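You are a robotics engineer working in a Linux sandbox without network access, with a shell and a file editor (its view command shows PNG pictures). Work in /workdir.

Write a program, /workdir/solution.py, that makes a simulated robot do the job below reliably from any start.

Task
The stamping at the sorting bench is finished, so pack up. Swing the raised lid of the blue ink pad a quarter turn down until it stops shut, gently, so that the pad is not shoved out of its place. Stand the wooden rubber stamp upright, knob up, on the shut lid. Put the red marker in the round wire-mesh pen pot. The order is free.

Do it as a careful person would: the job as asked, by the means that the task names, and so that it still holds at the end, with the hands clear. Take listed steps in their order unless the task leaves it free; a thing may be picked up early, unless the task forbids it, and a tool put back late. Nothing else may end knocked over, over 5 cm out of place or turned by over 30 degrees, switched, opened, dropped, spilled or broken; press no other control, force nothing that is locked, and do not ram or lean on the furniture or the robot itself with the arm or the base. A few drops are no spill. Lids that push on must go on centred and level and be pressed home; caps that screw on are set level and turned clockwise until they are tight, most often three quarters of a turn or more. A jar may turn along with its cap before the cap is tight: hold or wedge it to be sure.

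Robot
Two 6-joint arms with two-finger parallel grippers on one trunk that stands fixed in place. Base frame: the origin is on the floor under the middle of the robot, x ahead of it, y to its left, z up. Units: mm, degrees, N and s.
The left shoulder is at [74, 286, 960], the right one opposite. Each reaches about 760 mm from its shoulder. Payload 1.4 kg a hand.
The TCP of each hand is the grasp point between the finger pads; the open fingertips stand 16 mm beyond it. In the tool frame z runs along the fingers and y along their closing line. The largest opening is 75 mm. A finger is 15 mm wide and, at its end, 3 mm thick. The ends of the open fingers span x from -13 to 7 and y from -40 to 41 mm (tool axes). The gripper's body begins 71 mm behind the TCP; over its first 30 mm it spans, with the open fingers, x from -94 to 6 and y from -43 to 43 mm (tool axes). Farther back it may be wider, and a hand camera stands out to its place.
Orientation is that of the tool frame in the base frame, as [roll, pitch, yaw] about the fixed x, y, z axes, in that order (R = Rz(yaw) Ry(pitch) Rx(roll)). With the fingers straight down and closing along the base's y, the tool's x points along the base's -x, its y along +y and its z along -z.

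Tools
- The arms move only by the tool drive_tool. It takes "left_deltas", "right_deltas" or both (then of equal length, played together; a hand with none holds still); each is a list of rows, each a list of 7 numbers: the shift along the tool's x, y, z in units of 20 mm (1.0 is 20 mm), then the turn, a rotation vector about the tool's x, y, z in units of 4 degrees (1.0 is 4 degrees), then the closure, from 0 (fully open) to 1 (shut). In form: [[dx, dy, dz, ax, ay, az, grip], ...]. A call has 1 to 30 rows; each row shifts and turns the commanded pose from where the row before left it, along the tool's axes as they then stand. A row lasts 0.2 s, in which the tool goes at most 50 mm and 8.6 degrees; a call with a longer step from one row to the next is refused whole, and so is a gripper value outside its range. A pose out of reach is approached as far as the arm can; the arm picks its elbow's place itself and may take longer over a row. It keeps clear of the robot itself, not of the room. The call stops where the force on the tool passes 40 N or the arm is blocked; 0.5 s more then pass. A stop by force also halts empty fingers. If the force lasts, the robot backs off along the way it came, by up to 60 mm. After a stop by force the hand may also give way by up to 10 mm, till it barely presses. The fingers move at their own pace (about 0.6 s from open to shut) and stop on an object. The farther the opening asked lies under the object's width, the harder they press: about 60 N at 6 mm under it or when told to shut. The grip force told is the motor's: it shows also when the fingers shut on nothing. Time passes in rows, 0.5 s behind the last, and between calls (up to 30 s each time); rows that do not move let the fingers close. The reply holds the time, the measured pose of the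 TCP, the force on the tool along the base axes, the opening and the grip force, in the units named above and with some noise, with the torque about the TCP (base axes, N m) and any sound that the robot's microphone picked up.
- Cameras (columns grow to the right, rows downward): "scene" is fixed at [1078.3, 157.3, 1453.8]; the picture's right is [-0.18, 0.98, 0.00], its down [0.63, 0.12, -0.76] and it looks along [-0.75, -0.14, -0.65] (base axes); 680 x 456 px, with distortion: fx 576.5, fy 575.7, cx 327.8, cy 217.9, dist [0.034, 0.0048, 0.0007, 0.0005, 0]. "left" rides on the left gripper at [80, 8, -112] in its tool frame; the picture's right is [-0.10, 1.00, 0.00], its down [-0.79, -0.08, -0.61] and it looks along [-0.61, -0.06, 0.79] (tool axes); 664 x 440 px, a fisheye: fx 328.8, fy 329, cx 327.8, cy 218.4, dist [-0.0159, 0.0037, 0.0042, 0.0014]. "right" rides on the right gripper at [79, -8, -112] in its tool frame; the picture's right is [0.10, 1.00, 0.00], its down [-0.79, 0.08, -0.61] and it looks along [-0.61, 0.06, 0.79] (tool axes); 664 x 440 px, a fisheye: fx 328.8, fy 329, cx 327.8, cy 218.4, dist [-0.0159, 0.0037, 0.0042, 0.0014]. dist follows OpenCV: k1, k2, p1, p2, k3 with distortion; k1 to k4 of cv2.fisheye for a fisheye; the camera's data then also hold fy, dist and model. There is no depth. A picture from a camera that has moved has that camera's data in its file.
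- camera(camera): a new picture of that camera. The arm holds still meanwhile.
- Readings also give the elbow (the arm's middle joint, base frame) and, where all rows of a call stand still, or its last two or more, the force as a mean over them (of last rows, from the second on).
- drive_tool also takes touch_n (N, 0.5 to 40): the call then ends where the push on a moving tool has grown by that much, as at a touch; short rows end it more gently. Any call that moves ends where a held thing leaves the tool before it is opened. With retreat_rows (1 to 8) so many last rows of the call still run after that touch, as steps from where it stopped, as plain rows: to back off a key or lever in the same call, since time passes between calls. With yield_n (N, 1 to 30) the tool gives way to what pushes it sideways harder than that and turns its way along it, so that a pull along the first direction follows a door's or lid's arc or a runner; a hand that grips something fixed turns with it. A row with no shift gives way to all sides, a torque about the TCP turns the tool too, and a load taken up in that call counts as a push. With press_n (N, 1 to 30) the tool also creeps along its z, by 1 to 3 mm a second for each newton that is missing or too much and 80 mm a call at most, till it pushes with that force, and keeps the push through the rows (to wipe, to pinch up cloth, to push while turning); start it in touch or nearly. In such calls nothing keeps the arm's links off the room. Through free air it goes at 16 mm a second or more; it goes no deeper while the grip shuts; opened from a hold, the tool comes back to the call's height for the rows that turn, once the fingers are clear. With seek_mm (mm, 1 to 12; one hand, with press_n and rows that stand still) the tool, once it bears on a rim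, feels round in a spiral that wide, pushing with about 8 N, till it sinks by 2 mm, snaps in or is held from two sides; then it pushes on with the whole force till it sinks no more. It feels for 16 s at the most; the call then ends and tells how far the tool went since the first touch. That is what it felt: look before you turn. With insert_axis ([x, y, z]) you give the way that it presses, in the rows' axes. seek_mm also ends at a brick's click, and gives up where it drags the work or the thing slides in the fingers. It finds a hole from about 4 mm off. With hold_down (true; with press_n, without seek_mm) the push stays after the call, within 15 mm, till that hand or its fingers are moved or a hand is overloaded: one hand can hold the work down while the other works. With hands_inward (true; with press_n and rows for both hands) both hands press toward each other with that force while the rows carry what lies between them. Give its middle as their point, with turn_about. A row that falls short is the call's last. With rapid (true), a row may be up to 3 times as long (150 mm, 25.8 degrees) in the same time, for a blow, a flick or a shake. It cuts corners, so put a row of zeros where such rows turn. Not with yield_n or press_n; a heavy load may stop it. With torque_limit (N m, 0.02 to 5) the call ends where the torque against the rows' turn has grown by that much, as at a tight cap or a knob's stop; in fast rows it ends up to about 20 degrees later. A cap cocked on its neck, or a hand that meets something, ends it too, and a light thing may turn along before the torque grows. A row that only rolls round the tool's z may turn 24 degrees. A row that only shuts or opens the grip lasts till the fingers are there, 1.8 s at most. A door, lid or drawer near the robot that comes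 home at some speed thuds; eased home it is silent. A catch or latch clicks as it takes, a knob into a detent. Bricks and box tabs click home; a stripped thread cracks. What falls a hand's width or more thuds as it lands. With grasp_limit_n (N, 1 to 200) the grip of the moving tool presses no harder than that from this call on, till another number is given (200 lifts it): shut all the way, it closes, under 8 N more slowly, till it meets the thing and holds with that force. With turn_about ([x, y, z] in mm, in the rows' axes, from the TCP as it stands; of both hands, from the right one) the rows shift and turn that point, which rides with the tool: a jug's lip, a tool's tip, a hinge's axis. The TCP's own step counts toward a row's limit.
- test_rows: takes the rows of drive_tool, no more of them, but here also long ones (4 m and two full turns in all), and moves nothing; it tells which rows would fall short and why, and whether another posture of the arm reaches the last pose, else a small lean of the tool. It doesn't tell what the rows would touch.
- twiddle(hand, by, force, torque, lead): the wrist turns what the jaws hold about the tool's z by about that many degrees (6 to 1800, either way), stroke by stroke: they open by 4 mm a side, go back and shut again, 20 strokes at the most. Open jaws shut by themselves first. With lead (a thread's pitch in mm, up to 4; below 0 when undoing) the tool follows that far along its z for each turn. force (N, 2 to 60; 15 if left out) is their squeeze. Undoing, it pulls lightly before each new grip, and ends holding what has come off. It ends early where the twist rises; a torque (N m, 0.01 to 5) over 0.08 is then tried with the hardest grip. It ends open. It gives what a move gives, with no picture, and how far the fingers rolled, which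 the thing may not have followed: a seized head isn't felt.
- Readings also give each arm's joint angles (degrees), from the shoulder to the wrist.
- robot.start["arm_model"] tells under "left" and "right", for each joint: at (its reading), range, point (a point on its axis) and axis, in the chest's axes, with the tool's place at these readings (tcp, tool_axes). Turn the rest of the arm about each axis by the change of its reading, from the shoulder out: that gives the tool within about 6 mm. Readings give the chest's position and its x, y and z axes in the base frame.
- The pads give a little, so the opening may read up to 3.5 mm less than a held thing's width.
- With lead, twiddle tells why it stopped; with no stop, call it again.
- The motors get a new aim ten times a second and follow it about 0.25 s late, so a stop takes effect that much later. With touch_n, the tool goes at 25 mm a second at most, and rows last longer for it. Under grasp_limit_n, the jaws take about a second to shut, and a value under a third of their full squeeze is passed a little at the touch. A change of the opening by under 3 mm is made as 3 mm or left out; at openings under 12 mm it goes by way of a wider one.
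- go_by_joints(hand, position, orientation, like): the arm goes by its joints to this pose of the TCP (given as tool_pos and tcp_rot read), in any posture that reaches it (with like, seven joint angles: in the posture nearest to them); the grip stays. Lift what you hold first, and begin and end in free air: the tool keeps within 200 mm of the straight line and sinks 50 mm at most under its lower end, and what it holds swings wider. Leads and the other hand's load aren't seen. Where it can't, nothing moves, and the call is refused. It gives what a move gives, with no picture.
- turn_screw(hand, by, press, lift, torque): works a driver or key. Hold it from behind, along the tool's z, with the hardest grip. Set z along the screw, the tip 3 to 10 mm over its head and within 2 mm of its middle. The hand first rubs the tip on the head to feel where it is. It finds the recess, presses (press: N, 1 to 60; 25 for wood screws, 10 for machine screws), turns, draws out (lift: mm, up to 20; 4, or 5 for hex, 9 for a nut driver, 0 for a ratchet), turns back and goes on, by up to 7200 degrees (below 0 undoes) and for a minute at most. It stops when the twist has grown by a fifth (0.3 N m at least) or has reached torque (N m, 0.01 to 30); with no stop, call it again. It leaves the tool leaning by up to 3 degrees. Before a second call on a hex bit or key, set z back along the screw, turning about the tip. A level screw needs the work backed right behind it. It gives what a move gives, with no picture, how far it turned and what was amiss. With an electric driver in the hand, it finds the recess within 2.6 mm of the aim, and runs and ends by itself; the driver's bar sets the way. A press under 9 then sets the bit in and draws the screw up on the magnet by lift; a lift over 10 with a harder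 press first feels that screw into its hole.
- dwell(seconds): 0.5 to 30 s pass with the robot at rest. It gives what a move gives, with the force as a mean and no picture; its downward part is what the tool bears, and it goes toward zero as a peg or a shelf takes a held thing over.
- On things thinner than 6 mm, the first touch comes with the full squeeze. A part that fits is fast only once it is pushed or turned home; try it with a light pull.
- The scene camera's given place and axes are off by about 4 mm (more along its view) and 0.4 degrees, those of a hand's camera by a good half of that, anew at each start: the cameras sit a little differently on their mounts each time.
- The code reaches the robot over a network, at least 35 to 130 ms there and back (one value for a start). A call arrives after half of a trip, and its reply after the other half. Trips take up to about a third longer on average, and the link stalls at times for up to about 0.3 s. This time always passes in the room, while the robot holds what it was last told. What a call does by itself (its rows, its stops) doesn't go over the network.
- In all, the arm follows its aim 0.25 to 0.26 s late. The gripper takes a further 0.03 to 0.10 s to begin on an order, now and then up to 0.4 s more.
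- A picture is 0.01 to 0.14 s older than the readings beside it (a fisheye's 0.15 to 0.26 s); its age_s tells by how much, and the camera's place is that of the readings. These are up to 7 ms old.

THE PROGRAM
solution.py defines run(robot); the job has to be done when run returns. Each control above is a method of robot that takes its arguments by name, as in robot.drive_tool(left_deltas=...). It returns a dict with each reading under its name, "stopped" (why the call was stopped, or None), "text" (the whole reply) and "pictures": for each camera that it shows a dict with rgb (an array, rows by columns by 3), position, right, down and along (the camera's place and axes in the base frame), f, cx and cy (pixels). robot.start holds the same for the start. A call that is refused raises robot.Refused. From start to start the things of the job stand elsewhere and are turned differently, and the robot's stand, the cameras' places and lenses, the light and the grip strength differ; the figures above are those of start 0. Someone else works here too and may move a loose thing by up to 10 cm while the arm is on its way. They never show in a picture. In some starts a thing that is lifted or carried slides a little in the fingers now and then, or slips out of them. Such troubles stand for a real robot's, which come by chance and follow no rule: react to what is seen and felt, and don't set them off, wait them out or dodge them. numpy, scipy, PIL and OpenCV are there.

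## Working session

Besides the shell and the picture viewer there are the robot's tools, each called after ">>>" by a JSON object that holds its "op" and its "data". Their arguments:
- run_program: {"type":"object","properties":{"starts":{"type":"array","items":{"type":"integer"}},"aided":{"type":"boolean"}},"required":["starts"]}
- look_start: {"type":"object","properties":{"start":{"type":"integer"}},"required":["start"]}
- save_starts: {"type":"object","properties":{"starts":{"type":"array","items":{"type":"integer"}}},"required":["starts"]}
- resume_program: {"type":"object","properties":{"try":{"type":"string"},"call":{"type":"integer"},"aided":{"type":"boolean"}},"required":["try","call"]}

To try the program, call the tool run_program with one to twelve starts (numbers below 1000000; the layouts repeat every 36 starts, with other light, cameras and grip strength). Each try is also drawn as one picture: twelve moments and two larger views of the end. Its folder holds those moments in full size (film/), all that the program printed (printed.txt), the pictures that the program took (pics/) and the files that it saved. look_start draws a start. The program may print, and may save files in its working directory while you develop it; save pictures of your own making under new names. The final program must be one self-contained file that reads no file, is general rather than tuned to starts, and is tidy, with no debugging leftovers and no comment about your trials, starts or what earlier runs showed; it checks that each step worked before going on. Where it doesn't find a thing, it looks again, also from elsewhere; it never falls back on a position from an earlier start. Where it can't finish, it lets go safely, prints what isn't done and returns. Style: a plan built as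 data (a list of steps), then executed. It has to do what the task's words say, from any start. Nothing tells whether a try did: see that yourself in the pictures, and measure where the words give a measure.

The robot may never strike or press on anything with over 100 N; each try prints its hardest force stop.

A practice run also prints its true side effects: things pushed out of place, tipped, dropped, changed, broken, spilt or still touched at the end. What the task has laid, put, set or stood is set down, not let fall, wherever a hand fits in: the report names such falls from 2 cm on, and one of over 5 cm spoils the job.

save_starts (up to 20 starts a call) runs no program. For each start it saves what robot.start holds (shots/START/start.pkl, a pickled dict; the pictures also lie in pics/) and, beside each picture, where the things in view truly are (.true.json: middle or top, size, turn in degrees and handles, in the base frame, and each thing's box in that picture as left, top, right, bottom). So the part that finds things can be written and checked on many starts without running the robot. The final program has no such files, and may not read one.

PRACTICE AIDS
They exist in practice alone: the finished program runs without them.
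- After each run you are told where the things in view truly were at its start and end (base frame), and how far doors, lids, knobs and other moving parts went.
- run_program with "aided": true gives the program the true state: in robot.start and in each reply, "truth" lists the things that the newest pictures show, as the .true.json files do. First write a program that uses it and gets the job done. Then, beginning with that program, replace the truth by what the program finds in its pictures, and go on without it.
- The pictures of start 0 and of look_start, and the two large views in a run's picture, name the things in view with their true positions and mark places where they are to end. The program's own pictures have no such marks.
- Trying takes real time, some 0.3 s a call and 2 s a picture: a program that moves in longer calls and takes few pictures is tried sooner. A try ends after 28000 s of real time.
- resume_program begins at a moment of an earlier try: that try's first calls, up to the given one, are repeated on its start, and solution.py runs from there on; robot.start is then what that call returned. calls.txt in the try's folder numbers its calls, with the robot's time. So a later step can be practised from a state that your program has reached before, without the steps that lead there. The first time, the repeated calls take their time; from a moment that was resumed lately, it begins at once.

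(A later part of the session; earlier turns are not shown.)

```bash
cd /workdir; ls; wc -l src/*.py; cat src/a_head.py; cat src/d_arm.py
```

```text
bench.py
bench2.py
bench3.py
build.sh
bview.py
data.py
dev.py
devlog.py
e1.py
e2.py
e3.py
ed.py
edit1.py
edit2.py
edit3.py
exp1.py
exp10.py
exp11.py
exp12.py
exp13.py
exp14.py
exp15.py
exp16.py
exp2.py
exp3.py
exp4.py
exp5.py
exp6.py
exp7.py
exp8.py
exp9.py
f_job_old.py
gal.py
held.py
heldeval.py
heldfit.py
heldpics.py
heldprof.py
heldset.py
heldstat.py
hist.py
kin0.py
lib.py
mk.sh
pics
rel.py
replay.py
runs
sheet.py
shots
show.py
solution.py
src
src_v1
src_v2
src_v3
start0
t2.py
t3.py
t4.py
t5.py
t6.py
t7.py
t_b.py
t_c.py
t_col.py
t_col2.py
t_ease.py
t_false.py
t_fing.py
t_fp.py
t_hand.py
t_held.py
t_k.py
t_lift.py
t_lift2.py
t_low.py
t_lowf.py
t_moved.py
t_os.py
t_pinch.py
t_pinch2.py
t_pinch3.py
t_pinch4.py
t_pinch5.py
t_plan.py
t_plan2.py
t_plan3.py
t_scene.py
t_tmp.py
t_tmp2.py
t_two.py
v
  106 src/a_head.py
  193 src/b_shapes.py
  311 src/c_view.py
  255 src/d_arm.py
  280 src/e_plan.py
  431 src/f_job.py
 1576 total
"""Pack up the stamping bench: shut the ink pad, stand the stamp on it, put the marker in the pen pot.

Units are mm and degrees, in the robot's base frame unless a name says otherwise.
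"""
from collections import namedtuple
from itertools import combinations_with_replacement, product

import cv2
import numpy as np
from scipy.spatial import ConvexHull
from scipy.spatial.transform import Rotation

BENCH_Z = 720.0
X, Y, Z = np.eye(3)


# ---------------------------------------------------------------- geometry

def unit(v):
    v = np.asarray(v, float)
    return v / np.maximum(np.linalg.norm(v, axis=-1, keepdims=True), 1e-9)


def turn(axis, degrees):
    """Rotation matrix (or a stack of them, for an array of angles) about an axis."""
    x, y, z = unit(axis)
    cross, angle = np.array([[0, -z, y], [z, 0, -x], [-y, x, 0]]), np.radians(degrees)[..., None, None]
    return np.eye(3) + np.sin(angle) * cross + (1 - np.cos(angle)) * (cross @ cross)


def turn_vector(matrix):
    return Rotation.from_matrix(matrix).as_rotvec(degrees=True)


def turn_onto(a, b):
    """The least rotation that takes direction a to direction b."""
    return Rotation.align_vectors([b], [a])[0].as_matrix()


def ramp(value, low, high):
    return np.clip((value - low) / (high - low), 0, 1)


def grid(*values):
    return [column.ravel() for column in np.meshgrid(*(np.asarray(v, float) for v in values), indexing="ij")]


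def spaced(low, high, step):
    """Middles of the equal pieces, about a step long, of an interval."""
    count = max(1, round((high - low) / step))
    return low + (np.arange(count) + 0.5) * (high - low) / count


class Pose:
    """A place and a rotation matrix whose columns are the local axes; or arrays of both."""

    def __init__(self, at, axes=np.eye(3)):
        at, axes = np.asarray(at, float), np.asarray(axes, float)
        shape = np.broadcast_shapes(at.shape[:-1], axes.shape[:-2])
        self.at, self.axes = np.broadcast_to(at, (*shape, 3)), np.broadcast_to(axes, (*shape, 3, 3))

    @staticmethod
    def join(*paths):
        """Single poses and lists of them, one after the other."""
        return Pose(np.vstack([path.at for path in paths]), np.vstack([path.axes.reshape(-1, 3, 3) for path in paths]))

    def __getitem__(self, index):
        return Pose(self.at[index], self.axes[index])

    def __matmul__(self, other):
        return Pose((self.axes @ other.at[..., None])[..., 0] + self.at, self.axes @ other.axes)

    def outer(self, points):
        """Local points (one, or a list) in the outer frame."""
        points = np.asarray(points, float)
        return points @ np.swapaxes(self.axes, -1, -2) + (self.at if points.ndim == 1 else self.at[..., None, :])

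    def inner(self, points):
        """Outer points in the frame of a single pose."""
        return (np.asarray(points, float) - self.at) @ self.axes

    def inverse(self):
        return Pose(-(self.at[..., None, :] @ self.axes)[..., 0, :], np.swapaxes(self.axes, -1, -2))

    def shifted(self, by):
        return Pose(self.at + by, self.axes)

    def backed(self, distance):
        return self.shifted(-distance * self.axes[..., 2])

    def toward(self, other, shares):
        """Poses so many shares of the straight way to another."""
        turns = Rotation.from_rotvec(np.outer(shares, turn_vector(other.axes @ self.axes.T)), degrees=True)
        return Pose(self.at + np.outer(shares, other.at - self.at), turns.as_matrix() @ self.axes)


ORIGIN = Pose(np.zeros(3))


def angle_between(poses, other):
    return np.linalg.norm(turn_vector(poses.axes @ other.axes.T), axis=-1)


def separation(poses, other):
    """Millimetres plus degrees."""
    return np.linalg.norm(poses.at - other.at, axis=-1) + angle_between(poses, other)


# ---------------------------------------------------------------- the arms

OPEN = 75.0
# The corners of the shut fingertips, and the ways in which the fingers' flanks run up from them.
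FINGERTIP = np.array(list(product([7, -8], [3, -3], [16])), float)
FLANKS = np.array([[7, 0, -36], [-34, 0, -36], [0, 12, -36], [0, -12, -36]], float)
# Balls (x, y, z, radius) in the tool frame. A finger's y counts from its inner face; its first few are its tip.
FINGER_BALLS = np.array([[2, 2, 11, 5], [-4, 2, 10, 5], [-3, 3, 0, 9], [-8, 4, -15, 14], [-7, 8, -34, 15], [-28, 6, -36, 13],
                         [-8, 11, -57, 17], [-36, 10, -56, 15], [-60, 9, -58, 14], [-83, 9, -60, 13]], float)
TIP_BALLS = 4
HAND_BALLS = np.array([*product([-18, -44, -70], [-24, 24], [-86], [24]), [-44, 0, -120, 32], [-44, 0, -166, 34],
                       [10, 0, -123, 10], [35, 0, -123, 10], [60, 0, -123, 12], [89, 0, -123, 24]], float)
FINGER_HULL = np.array([[9, -1, 18], [9, 5, 18], [-10, -1, 16], [8, 23, -55], [8, 25, -65], [8, -1, -65], [-60, -1, -65]], float)
PALM_HULL = np.array(list(product([2, -94], [-46, 0, 46], [-69, -101])), float)


class Setback(Exception):
    """A step didn't go as planned; it may be tried again."""


def hand_axes(heading, pitch, roll=0.0):
    """Fingers down, leaning by pitch toward the heading; with no roll they close along a level line."""
    return turn(Z, heading) @ turn(Y, -np.asarray(pitch, float)) @ np.diag([-1.0, 1, -1]) @ turn(Z, roll)


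def both_fingers(points, opening):
    mirrored = [points.copy(), points.copy()]
    for copy, side in zip(mirrored, (1, -1)):
        copy[:, 1] = side * (copy[:, 1] + opening / 2)
    return mirrored


def carried(poses, balls):
    middles = poses.outer(balls[:, :3])
    return np.concatenate([middles, np.broadcast_to(balls[:, 3:], (*middles.shape[:-1], 1))], axis=-1)


class Load(namedtuple("Load", "origin grasped pose")):
    """A thing in the hand: where it lay, its pose in the hand when it was grasped, and now."""

    @property
    def shape(self):
        return self.origin.shape

    @property
    def balls(self):
        return carried(self.pose, self.shape.balls)


class Linkage:
    """An arm's kinematics: a yaw, three parallel pitch joints, then the wrist's yaw and roll."""
    JOINTS = [0, 1, 3, 4, 5, 6]
    SQUARE = np.array([0, 0, 90, 0, 90, 0.0])
    STIFFNESS = np.array([1400, 1400, 1400, 175, 175, 175.0])  # N mm per degree

    def __init__(self, start, side):
        model = start["arm_model"][side]
        chest = Pose(start["chest position"], np.transpose(start["chest axes"]))
        self.zero, self.range = np.array(model["at"])[self.JOINTS], np.array(model["range"])[self.JOINTS]
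        self.points = chest.outer(np.array(model["point"])[self.JOINTS])
        self.axes = np.array(model["axis"])[self.JOINTS] @ chest.axes.T
        self.tool = chest @ Pose(model["tcp"], Rotation.from_matrix(np.transpose(model["tool_axes"])).as_matrix())
        self.tool, self.points, self.axes = self.forward(self.SQUARE)
        self.zero = self.SQUARE
        self.wrist = np.array([*self.points[4, :2], self.points[5, 2]])

    def forward(self, angles):
        """The tool's pose, and each joint's point and axis."""
        moved, points, axes = ORIGIN, [], []
        for point, axis, angle in zip(self.points, self.axes, np.moveaxis(angles - self.zero, -1, 0)):
            rotation = turn(axis, angle)
            moved = moved @ Pose(point - rotation @ point, rotation)
            points.append(moved.outer(point))
            axes.append(moved.axes @ axis)
        return moved @ self.tool, np.stack(points, -2), np.stack(axes, -2)

    def inverse(self, poses):
        """Joint angles for tool poses, and by how many degrees they stay inside their ranges."""
        moved = poses @ self.tool.inverse()
        x, y, z = np.moveaxis(moved.outer(self.wrist) - self.points[0], -1, 0)
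        yaw = np.degrees(np.arctan2(y, x))
        m = turn(Z, -yaw) @ moved.axes
        pitch = np.arctan2(-m[..., 2, 0], m[..., 0, 0])
        swing, roll = np.arcsin(np.clip(m[..., 1, 0], -1, 1)), np.arctan2(-m[..., 1, 2], m[..., 1, 1])
        shoulder, upper, fore, hand = np.diff([*self.points[:4], self.wrist], axis=0) @ [1, 0, 1j]
        span = np.hypot(x, y) + 1j * z - shoulder - hand * np.exp(-1j * pitch)
        stretch_left = abs(upper) + abs(fore) - abs(span)
        span *= 1 + np.minimum(stretch_left - 3, 0) / abs(span)
        cosine = (abs(span) ** 2 + abs(upper) ** 2 - abs(fore) ** 2) / (2 * abs(span) * abs(upper))
        elbow = abs(upper) * span / abs(span) * np.exp(1j * np.arccos(np.clip(cosine, -1, 1)))
        first, second = np.angle(upper / elbow), np.angle(fore / (span - elbow))
        turns = np.degrees(np.stack([np.radians(yaw), first, second - first, pitch - second, swing, roll], -1))
        angles = self.zero + turns * np.sign(np.sum(self.axes * [Z, Y, Y, Y, Z, X], axis=1))
        slack = np.minimum(angles - self.range[:, 0], self.range[:, 1] - angles).min(-1)
        return angles, np.where(abs(cosine) < 1, np.minimum(slack, 0.7 * (stretch_left - 8)), -90)

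    def within_reach(self, poses):
        """The same poses, or ones near by that the joints allow. The elbow makes up for what the wrist can't pitch."""
        angles = self.inverse(poses)[0]
        allowed = np.clip(angles, self.range[:, 0] + 0.5, self.range[:, 1] - 0.5)
        allowed[..., 2] += angles[..., 3] - allowed[..., 3]
        return self.forward(allowed)[0]

    def sprung(self, poses, ways, force, give):
        """The aims for which the soft joints make the fingertips push these ways at these poses:
        with that force, or with less where the arm would give by more than so many mm."""
        angles = self.inverse(poses)[0]
        tool, points, axes = self.forward(angles)
        levers = np.sum(np.cross(axes, tool.outer(16 * Z)[..., None, :] - points) * ways[..., None, :], axis=-1)
        softness = np.sum(levers * np.radians(levers / self.STIFFNESS), axis=-1, keepdims=True)
        return self.forward(angles + np.minimum(force, give / softness) * levers / self.STIFFNESS)[0]

    def balls(self, angles, opening):
        """Balls that hold the hand (fingertips first, camera last) and balls that hold the arm behind it."""
        tool, points, axes = self.forward(angles)
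        fingers = np.stack(both_fingers(FINGER_BALLS, opening), axis=1).reshape(-1, 4)
        motor = points[..., 4, :] + 25 * axes[..., 4, :] * np.sign(self.axes[4, 2])
        links = [points[..., i, :] * (1 - share) + points[..., i + 1, :] * share for i in (1, 2) for share in (0.2, 0.4, 0.6, 0.8, 1)]
        middles = np.stack([*links, motor], -2)
        return carried(tool, np.vstack([fingers, HAND_BALLS])), np.insert(middles, 3, 42.0, axis=-1)


class Arm:
    """One arm: where it is read to be, where it is told to be, and what it holds."""

    def __init__(self, robot, side):
        self.robot, self.side, self.linkage = robot, side, Linkage(robot.start, side)
        self.base, self.picture = self.linkage.points[0], robot.start["pictures"][side]
        self.tilt, self.sag, self.opening, self.load, self.pressing = np.eye(3), 0.0, OPEN, None, False
        self.axes_at_setbacks = []
        self.read(robot.start)
        self.aim = self.reading
        self.camera = self.reading.inverse() @ camera_pose(self.picture)
        outward = 50 * np.sign(self.base[1])
        self.home = Pose([*(self.base + 270 * turn(Z, outward) @ X)[:2], 1020], hand_axes(outward, 15))

    def read(self, reply):
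        axes = Rotation.from_euler("xyz", reply[f"{self.side}_tcp_rot"], degrees=True).as_matrix()
        self.reading = Pose(reply[f"{self.side}_tool_pos"], axes)
        self.angles = np.array(reply[f"{self.side}_joint angles"])[Linkage.JOINTS]
        self.width, self.upthrust = reply[f"{self.side}_gripper_width"], reply[f"{self.side}_contact_force"][2]

    @property
    def pose(self):
        """The reading, set right by the tilt and sag that the hand's camera has shown."""
        return Pose(self.reading.at - self.sag * Z, self.tilt @ self.reading.axes)

    @property
    def parked(self):
        return np.linalg.norm(self.pose.at - self.home.at) < 45

    def as_read(self, poses):
        return Pose(poses.at + self.sag * Z, self.tilt.T @ poses.axes)

    def learn(self, sighting):
        self.tilt, self.sag = sighting.tilt @ self.tilt, self.sag + sighting.sag

    def balls(self):
        balls = self.linkage.balls(self.angles, self.width)
        return np.vstack([*balls, carried(self.pose, self.load.balls)] if self.load else balls)

    def lens(self, opening, load=None):
        """The hand's camera in the tool frame, blind where the fingers and a load are in its way."""
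        lens = Lens(self.picture, self.camera)
        lens.hide_hulls([*both_fingers(FINGER_HULL, opening), PALM_HULL])
        if load:
            lens.hide_balls(load.balls + [0, 0, 0, 2])
        return lens

    def drive(self, aims, openings=None, **options):
        """One row for each aim. Where the robot stops or falls short, its next rows count from where it has got to."""
        openings, fell_short = np.broadcast_to(self.opening if openings is None else openings, len(aims.at)), False
        for first in range(0, len(openings), 30):
            batch = range(first, min(first + 30, len(openings)))
            steps = [(aims[i - 1] if i else self.aim).inverse() @ aims[i] for i in batch]
            rows = [[*step.at / 20, *turn_vector(step.axes) / 4, 1 - openings[i] / OPEN] for i, step in zip(batch, steps)]
            reply = self.robot.drive_tool(**{f"{self.side}_deltas": np.array(rows).tolist()}, **options)
            self.read(reply)
            self.aim, self.opening = aims[batch[-1]], float(openings[batch[-1]])
            trouble, fell_short = reply["stopped"], fell_short or any("out of reach" in key for key in reply)
            if trouble or fell_short:
                self.aim = self.reading
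            elif separation(self.reading, self.aim) > 50 and not self.pressing:
                trouble = "it lags far behind"
                self.relax()
            if self.load and self.width < 5:
                trouble, self.load = f"the {self.load.shape.name} slipped out", None
            if trouble:
                raise Setback(f"the {self.side} arm stopped short: {trouble}")

    def follow(self, path, speed, opening=None):
        """Take the aim along a fine path, at most speed mm a row, easing in and out."""
        path = Pose.join(self.aim, path)
        steps = path[:-1].inverse() @ path[1:]
        sizes = np.maximum(np.linalg.norm(steps.at, axis=1) / speed, np.linalg.norm(turn_vector(steps.axes), axis=1) / 5)
        clock = np.concatenate([[0], np.cumsum(sizes + 1e-6)])
        count = int(np.ceil(1.3 * clock[-1]))
        time = np.arange(1, count + 1) / count
        marks = np.interp(clock[-1] * (time - 0.3 * np.sin(2 * np.pi * time) / (2 * np.pi)), clock, np.arange(len(clock)))
        before = np.minimum(marks.astype(int), len(sizes) - 1)
        aims = Pose.join(*(path[i].toward(path[i + 1], [mark - i]) for i, mark in zip(before, marks)))
        self.drive(self.linkage.within_reach(aims), opening)

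    def aim_for(self, poses):
        """The aims that bring the hand to poses near by, given how it trails its aim now."""
        return Pose(poses.at + self.aim.at - self.pose.at, poses.axes @ self.pose.axes.T @ self.aim.axes)

    def line(self, target, speed=15, opening=None):
        self.follow(self.aim_for(target), speed, opening)

    def settle(self, target, within):
        """Go to a pose near by, and make up for the joints' friction until the reading is there."""
        for _ in range(6):
            self.line(target)
            if self.reading.at[2] - self.aim.at[2] > 24:
                self.relax()
                raise Setback(f"the {self.side} hand has come down on something")
            if np.linalg.norm(self.pose.at - target.at) < within or np.linalg.norm(self.reading.at - self.aim.at) > 27:
                break

    def lower(self, touch, beyond):
        """Go down in short steps to where the hand or its load should touch, and at most so far beyond.
        Where the hand stops following its aim, take the pressure off and tell how much higher than foreseen that is."""
        free = 0.0
        while (height := self.pose.at[2] - touch.at[2]) > -beyond:
            step = np.clip(height / 3, 3, 8)
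            aside = np.clip(0.5 * (touch.at - self.pose.at), -step / 2, step / 2) * [1, 1, 0] * (height > 3)
            self.line(self.pose.shifted(aside - step * Z), 8)
            trail = self.reading.at[2] - self.aim.at[2]
            if height - (self.pose.at[2] - touch.at[2]) > 0.6 * step:
                free = trail
            elif trail > max(free + 6, 14) or (trail > free + 3 and self.upthrust > 12):
                height = self.pose.at[2] - touch.at[2]
                self.line(self.pose.shifted((trail - 3) * Z), 8)
                return height
        return -np.inf

    def bear_down(self, force, give):
        """Keep the fingertips pressed on what they touch, until the arm is told to relax."""
        self.pressing = True
        self.follow(self.linkage.sprung(self.reading, -Z, force, give), 8)

    def relax(self):
        """Bring the aim back to where the hand is."""
        self.pressing = True
        try:
            self.follow(self.reading, np.clip(separation(self.reading, self.aim) / 12, 8, 35))
        finally:
            self.pressing = False

    def grip(self, opening, rows, **options):
        """Move the fingers over so many rows, and give them time to get there."""
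        self.drive(Pose.join(*[self.aim] * (rows + 1)), [*np.linspace(self.opening, opening, rows + 1)[1:], opening], **options)
```

```bash
cd /workdir; cat src/f_job.py
```

```text
# ---------------------------------------------------------------- the job

class Job:
    def __init__(self, robot):
        self.robot, self.things, self.missed = robot, Things(), {}
        self.forms = {shape.name: [shape] for shape in (OPEN_PAD, POT, MARKER, STAMP)}
        self.arms = [Arm(robot, side) for side in ("left", "right")]

    # ---- moving about

    def planner(self):
        """For the working arm, which also has to mind the other one unless that is parked."""
        others = [ball for arm in self.arms if arm is not self.arm and not arm.parked for ball in arm.balls()]
        return Planner(self.arm, self.things, others)

    def travel(self, target, opening=OPEN):
        arm = self.arm
        opening, speed = (arm.opening, 22) if arm.load else (opening, 35)
        if opening < arm.opening:
            arm.grip(opening, 3)
        arm.follow(arm.as_read(self.planner().route(target, max(opening, arm.width))), speed, opening)

    def retire(self, arm):
        self.arm = arm
        self.withdraw()
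        self.travel(arm.home, arm.opening)

    def park(self):
        """Both arms go home. Where one is stuck, the other makes room first."""
        for arm in 2 * sorted(self.arms, key=lambda arm: arm is not self.arm):
            if not arm.parked:
                self.do([(Job.retire, arm)])
        if not all(arm.parked for arm in self.arms):
            raise Setback("the hands are not clear of the bench")

    def take_turn(self, arm):
        """Only one arm at a time is over the bench."""
        if not all(other.parked for other in self.arms if other is not arm):
            self.park()
        self.arm = arm

    def withdraw(self):
        """Straight up, until hand and load are clear of everything."""
        arm = self.arm
        if arm.pressing:
            arm.relax()
        poses = arm.pose.shifted(np.outer(range(0, 161, 20), Z))
        costs = self.planner().strain(poses, arm.width if arm.load else OPEN, (), arm.load)
        rise = np.argmin(np.maximum(costs + BARRED * (poses.at[:, 2] < BENCH_Z + 120), 4))
        if rise:
            arm.line(poses[rise].shifted(12 * Z), 12)

    def face(self, name, near):
        """Go to where, close to a pose, the hand's camera sees a thing well."""
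        self.travel(*cheapest([self.planner().vantage(near, self.things[name])], f"see the {name}"))

    def overlook(self, thing, height, swing=0):
        """Take either empty hand to where it looks down on a thing."""
        plans = []
        for arm, pitch in product(self.arms, (0, 20, 40)):
            near = Pose([*thing.place[:2], BENCH_Z + height], hand_axes(heading_of(thing.place - arm.base) + swing, pitch))
            cost, pose = Planner(arm, self.things).vantage(near, thing)
            plans.append((cost + pitch / 30 + 3 * (arm is not self.arm), arm, pose))
        arm, pose = cheapest(plans, f"see the {thing.shape.name}")
        self.take_turn(arm)
        self.travel(pose)

    # ---- looking

    def view(self, arm=None):
        """A picture from the scene camera or a hand's. The hand's also shows how its load sits."""
        camera = arm.side if arm else "scene"
        picture = self.robot.camera(camera=camera)["pictures"][camera]
        view = View(picture)
        if arm:
            arm.reading = view.camera @ arm.camera.inverse()
            view.mount(arm)
            view.blind = arm.lens(arm.width).blind
            if arm.load:
                arm.load = arm.load._replace(pose=view.find_held(arm.load.shape, arm.pose, arm.load.grasped))
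                view.blind = arm.lens(arm.width, arm.load).blind
        for other in self.arms:
            if other is not arm:
                view.hide_balls(other.balls())
        return view

    def glance(self, but=None):
        """Note which things the scene camera plainly sees to have been moved, and tell their names."""
        view, moved = self.view(), []
        for name, old in self.things.items():
            new = name != but and view.find_again(old, [old.shape])
            if new and np.linalg.norm(new.place - old.place) > 35:
                if view.share_seen(old.shape, old.pose) > 0.7 or view.share_seen(new.shape, new.pose) > 0.9:
                    self.things[name] = new
                    moved.append(name)
        return moved

    def locate(self, *names):
        """Find the things whose places are not known: by the scene camera where it is sure, else by a search."""
        lost = [name for name in names if name not in self.things]
        if not lost:
            self.glance()
            return
        self.park()
        view = self.view()
        guesses = {name: view.find_any(self.forms[name], 400 * X, 750) for name in lost}
        for name, found in guesses.items():
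            if found and found[0].score > 1.2 and not (name in self.missed and found[0].matches(self.missed[name], 40)):
                self.things[name] = found[0]
        for name in lost:
            if name not in self.things:
                self.search(name, guesses[name])

    def search(self, name, guesses):
        """Look from above at the likely places, until two pictures from different sides agree on the thing."""
        places = [*guesses[:1], *filter(None, [self.missed.get(name)]), *self.things.values(), *guesses[1:4]]
        for swing in (0, 35, -35) * 3:
            if not places:
                break
            near = places.pop(0)
            if self.do([(Job.overlook, near, 190, swing)]):
                for found in self.view(self.arm).find_any(self.forms[name], near.place, 260)[:1]:
                    if found.score > 1 and any(found.matches(guess, 35) for guess in guesses):
                        self.things[name] = found
                        return
                    if found.score > 1:
                        guesses, places = [found, *guesses], [found, *places]

    def look(self, name, forms=None):
        """Find a thing anew with the working hand's camera, and learn from it how the hand is held."""
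        self.glance(but=name)
        old, view = self.things[name], self.view(self.arm)
        new = view.find_again(old, forms or self.forms[name])
        if new is None or new.score < 0.65:
            self.lose(name)
        self.things[name] = new
        if new.shape is not old.shape:
            raise Setback(f"the {name} is not as it was thought to be")
        self.arm.learn(new)
        view.mount(self.arm)
        return view

    def confirm(self, name):
        """A further look from where the hand is. The thing may be hidden or hard to make out from there."""
        if moved := self.glance(but=name):
            raise Setback(f"the {moved[0]} has been moved")
        view, old = self.view(self.arm), self.things[name]
        new, in_sight = view.find_again(old, [old.shape]), view.share_seen(old.shape, old.pose) > 0.55
        if new and not new.matches(old):
            self.things[name] = new
            raise Setback(f"the {name} has been moved")
        if in_sight and not new and view.edge_evidence(old.shape, old.pose, 4) < 0.62:
            self.lose(name)
        if in_sight and new and new.score > 0.9 + np.linalg.norm(turn_vector(new.tilt)) / 8:
            self.things[name] = new
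            self.arm.learn(new)

    def lose(self, name):
        self.missed[name] = self.things.pop(name)
        raise Setback(f"the {name} is not where it was")

    # ---- handling

    def raise_lid(self):
        """A lid that has fallen flat open offers no hold. One hand keeps the pad in its place,
        so that the other's fingertips can press on the lid's far wall and carry it up by friction."""
        self.forms[Pad.name] = PAD_FORMS
        if self.things[Pad.name].shape is not FLAT_PAD:
            return
        plans = [(*Planner(lifter, self.things).lift(holder), lifter, holder) for lifter, holder in (self.arms, self.arms[::-1])]
        lift_axes, hold_axes, lifter, holder = cheapest(plans, "reach the flat lid")
        self.take_turn(holder)
        holder.line(self.poise(lambda pad: hold_pose(pad, hold_axes), PAD_FORMS), 8)
        holder.bear_down(force=13, give=72)
        self.arm = lifter
        height = lifter.lower(self.poise(lambda pad: lift_path(pad, lift_axes, Pad.WIDTH + 7)[0], [FLAT_PAD]), 12)
        if height > 12:
            raise Setback("the fingertips came down on something beside the lid")
        lifter.sag += height if height > -12 else 0
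        pad = self.things[Pad.name] = self.things[Pad.name]._replace(shape=OPEN_PAD)
        arc, hinge = (lifter.as_read(lift_path(pad.pose, lift_axes, radius)) for radius in (Pad.WIDTH - 10, 0))
        aims = lifter.linkage.sprung(arc, unit(hinge.at - arc.at), force=5, give=15)
        lifter.follow(Pose.join(lifter.reading, aims[0]).shifted(-10 * Z), 5)
        lifter.follow(aims, 4)
        for arm in (lifter, holder):
            arm.relax()
            arm.follow(Pose.join(arm.reading, arm.reading.shifted(pad.pose.axes @ [0, -20, 45])), 8)
            self.retire(arm)

    def poise(self, beside, forms):
        """Bring the shut fingertips over a pose that depends on the pad's, and tell that pose."""
        def spot():
            return beside(self.things[Pad.name].pose)

        self.face(Pad.name, spot().shifted(100 * Z))
        self.look(Pad.name, forms)
        self.travel(spot().shifted(50 * Z), 0.0)
        self.confirm(Pad.name)
        self.arm.settle(spot().shifted(20 * Z), 3)
        return spot()

    def shut_lid(self):
        """Draw the shut fingertips slowly over the hinge from behind the lid, then feel that it lies on the pad."""
        if self.things[Pad.name].shape is SHUT_PAD:
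            return
        axes, arm = cheapest([(*Planner(arm, self.things).push(), arm) for arm in self.arms], "reach the lid")
        self.take_turn(arm)

        def arc():
            return push_path(self.things[Pad.name].pose, axes, np.linspace(PUSH_START, 12, 24))

        self.face(Pad.name, arc()[0].shifted(90 * Z))
        self.look(Pad.name)
        axes, = cheapest([self.planner().push()], "reach the lid")
        self.face(Pad.name, arc()[0].shifted(55 * Z))
        self.confirm(Pad.name)
        self.travel(arc()[0].shifted(50 * Z), 0.0)
        self.confirm(Pad.name)
        arm.settle(arc()[0], 3)
        self.confirm(Pad.name)
        arm.follow(arm.aim_for(arc()), 5)
        pad = self.things[Pad.name] = self.things[Pad.name]._replace(shape=SHUT_PAD)
        arm.lower(push_path(pad.pose, axes, [0])[0], 12)
        arm.line(arm.pose.shifted(60 * Z))

    def bring_near(self, errand):
        """Where neither hand can take a thing straight to its goal, first lay it somewhere better."""
        def least_cost(things):
            return min(Planner(arm, things).carry(errand)[0] for arm in self.arms)

        if least_cost(self.things) < BARRED:
            return
        origin = self.things[errand.name]
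        goals, entries, cost = on_bench(self.things, origin, self.things[errand.target].place)
        cost += [least_cost(Things({**self.things, errand.name: origin._replace(pose=goal)})) for goal in goals]
        relay = errand._replace(target=BENCH, goals=lambda things: (goals, entries, cost))
        self.pick(relay)
        self.set_down(relay)
        self.locate(errand.name)

    def pick(self, errand):
        name = errand.name
        choice, arm = cheapest([(*Planner(arm, self.things).carry(errand), arm) for arm in self.arms], f"take the {name}")
        self.take_turn(arm)

        def grasp():
            return errand.grasps(self.things[name].pose)[0][choice]

        self.face(name, grasp().shifted(100 * Z))
        self.look(name)
        choice, = cheapest([self.planner().carry(errand)], f"take the {name}")
        self.travel(grasp().shifted(50 * Z), errand.wide)
        self.confirm(name)
        arm.settle(grasp().shifted(27 * Z), 3)
        self.confirm(name)
        if grasp().at[2] - tip_depth(grasp().axes) > BENCH_Z + 5:
            arm.settle(grasp().shifted(14 * Z), 2)
            arm.settle(grasp(), 2)
        elif not -12 < arm.lower(grasp(), 12) < 12:
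            raise Setback(f"the fingertips did not find the bench beside the {name}")
        held = grasp().inverse() @ self.things[name].pose
        self.confirm(name)
        arm.grip(0.0, 6)
        origin = self.missed[name] = self.things.pop(name)
        self.forms[name] = errand.forms
        if not errand.width[0] < arm.width < errand.width[1]:
            arm.grip(errand.wide, 4)
            raise Setback(f"the grip on the {name} is {arm.width} mm wide")
        arm.load = Load(origin, held, held)
        arm.line(arm.pose.shifted(60 * Z), 10)

    def set_down(self, errand):
        arm, what = self.arm, f"set the {errand.name} down"

        def hand(stage):
            return errand.goals(self.things)[stage][choice] @ arm.load.pose.inverse()

        self.glance()
        choice, = cheapest([self.planner().set_down(errand, arm.load)], what)
        if errand.target != BENCH:
            self.face(errand.target, hand(ENTRY))
            self.look(errand.target)
            choice, = cheapest([self.planner().set_down(errand, arm.load, as_held=True)], what)
        self.travel(hand(ENTRY))
        if errand.target != BENCH:
            self.confirm(errand.target)
        arm.settle(hand(ENTRY), 4)
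        if not -18 < arm.lower(hand(GOAL), 18) < 18:
            raise Setback(f"the {errand.name} did not come to rest at the right height")
        if errand.target != BENCH:
            self.confirm(errand.target)
        self.let_go(errand.free)

    def let_go(self, opening):
        arm = self.arm
        arm.load = None
        arm.grip(arm.width + 3, 2)
        arm.grip(opening, 5)
        arm.line(arm.pose.backed(50), 10)
        arm.line(arm.pose.shifted(50 * Z), 20)

    def deliver(self):
        """Try once more to take the load where it belongs."""
        if self.arm.load:
            self.set_down(ERRANDS[self.arm.load.shape.name])

    def put_back(self):
        """Free the hand: set its load down on the bench, best where it lay."""
        if self.arm.load:
            origin = self.arm.load.origin
            goals = on_bench(self.things, origin, origin.place)
            self.set_down(ERRANDS[origin.shape.name]._replace(target=BENCH, goals=lambda things: goals))

    def put_down_here(self):
        """The last resort to free the hand: straight down until something bears the load."""
        arm = self.arm
        if arm.load:
            try:
                arm.lower(arm.pose.shifted((BENCH_Z - arm.pose.at[2]) * Z), 0)
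            finally:
                self.let_go(arm.width + 25)

    # ---- checking

    def check_lid(self):
        """From above, the lid's bright top shows where the felt was. Once shut, it stays so."""
        self.locate(Pad.name)
        self.overlook(self.things[Pad.name], 130)
        view = self.view(self.arm)
        pad = view.find_again(self.things[Pad.name], PAD_FORMS)
        if pad is None:
            self.lose(Pad.name)
        self.things[Pad.name] = pad
        if pad.shape is not SHUT_PAD or pad.score < 1.1:
            raise Setback("the lid is not seen to be shut")
        self.forms[Pad.name] = [SHUT_PAD]

    def require_shut_lid(self):
        if self.things[Pad.name].shape is not SHUT_PAD:
            raise Setback("the lid is not shut")

    def check_marker(self):
        """Its red barrel shows in the pot's mouth, and it is not lying beside the pot."""
        for swing in (0, 40, -40) * (Marker.name not in self.things):
            self.things[Pot.name], self.forms[Pot.name] = self.things[Pot.name]._replace(shape=FULL_POT), [FULL_POT]
            self.overlook(self.things[Pot.name], 225, swing)
            view, pot = self.look(Pot.name), self.things[Pot.name]
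            if any(lying.score > 1 and not lying.overlaps(pot) for lying in view.find(MARKER, pot.place, 190)):
                break
            if view.area(RED, pot.pose.outer(ring(Pot.RADIUS, Pot.HEIGHT, 10)[0])) > 100:
                return
        self.things[Pot.name], self.forms[Pot.name] = self.things[Pot.name]._replace(shape=POT), [POT]
        raise Setback("the marker is not in the pot")

    def check_stamp(self):
        """It stands upright, well inside the lid's edges."""
        for swing in (0, 40) * (Stamp.name not in self.things):
            pad = self.things[Pad.name]
            self.overlook(Sighting(STAMP_ON_LID, pad.pose @ STAMP_ON_LID.rest), 160, swing)
            view = self.view(self.arm)
            for stamp in view.find_any([STAMP_ON_LID, *STAMP_TO_LID.forms[1:]], pad.place, 130)[:1]:
                if stamp.shape is STAMP_ON_LID and stamp.score > 1:
                    view.hide_balls(carried(stamp.pose, Stamp.balls))
                    pad = view.find_again(pad, [SHUT_PAD])
                    if pad and np.all(abs(pad.pose.inner(stamp.pose.at)[:2]) < [32, 22]):
                        self.things[Stamp.name], self.things[Pad.name] = stamp, pad
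                        return
        raise Setback("the stamp is not standing on the lid")

    # ---- running a list of actions

    def do(self, actions):
        """Whether all actions went through."""
        try:
            for action, *arguments in actions:
                action(self, *arguments)
        except (Setback, self.robot.Refused) as setback:
            print(f"setback: {setback}")
            return False
        return True

    def attempt(self, actions):
        """The same, but after a setback the hand is left empty and clear."""
        if self.do(actions):
            return True
        self.arm.axes_at_setbacks.append(self.arm.pose.axes)
        any(self.do(recovery) for recovery in RECOVERIES)
        return False


# ---------------------------------------------------------------- the plan

Step = namedtuple("Step", "title actions checks")
TRIES = 7
PLAN = [
    Step("shut the lid of the ink pad",
         actions=[(Job.locate, Pad.name, Pot.name, Marker.name, Stamp.name),
                  (Job.raise_lid,),
                  (Job.shut_lid,)],
         checks=[(Job.check_lid,)]),
    Step("put the marker in the pen pot",
         actions=[(Job.locate, Pot.name, Marker.name),
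                  (Job.bring_near, MARKER_TO_POT),
                  (Job.pick, MARKER_TO_POT),
                  (Job.set_down, MARKER_TO_POT)],
         checks=[(Job.check_marker,)]),
    Step("stand the stamp on the shut lid",
         actions=[(Job.locate, Pad.name, Stamp.name),
                  (Job.require_shut_lid,),
                  (Job.bring_near, STAMP_TO_LID),
                  (Job.pick, STAMP_TO_LID),
                  (Job.set_down, STAMP_TO_LID)],
         checks=[(Job.check_stamp,)]),
]
RECOVERIES = 2 * [[(Job.withdraw,), (Job.deliver,)]] + 3 * [[(Job.withdraw,), (Job.put_back,)]] + [[(Job.put_down_here,)]]


def run(robot):
    job, undone = Job(robot), []
    for step in PLAN:
        for _ in range(TRIES):
            job.attempt(step.actions)
            if job.attempt(step.checks):
                break
        else:
            undone.append(step.title)
    any(job.attempt([(Job.park,)]) for _ in range(3))
    print(f"Not done: {'; '.join(undone)}." if undone else "All done.")
```

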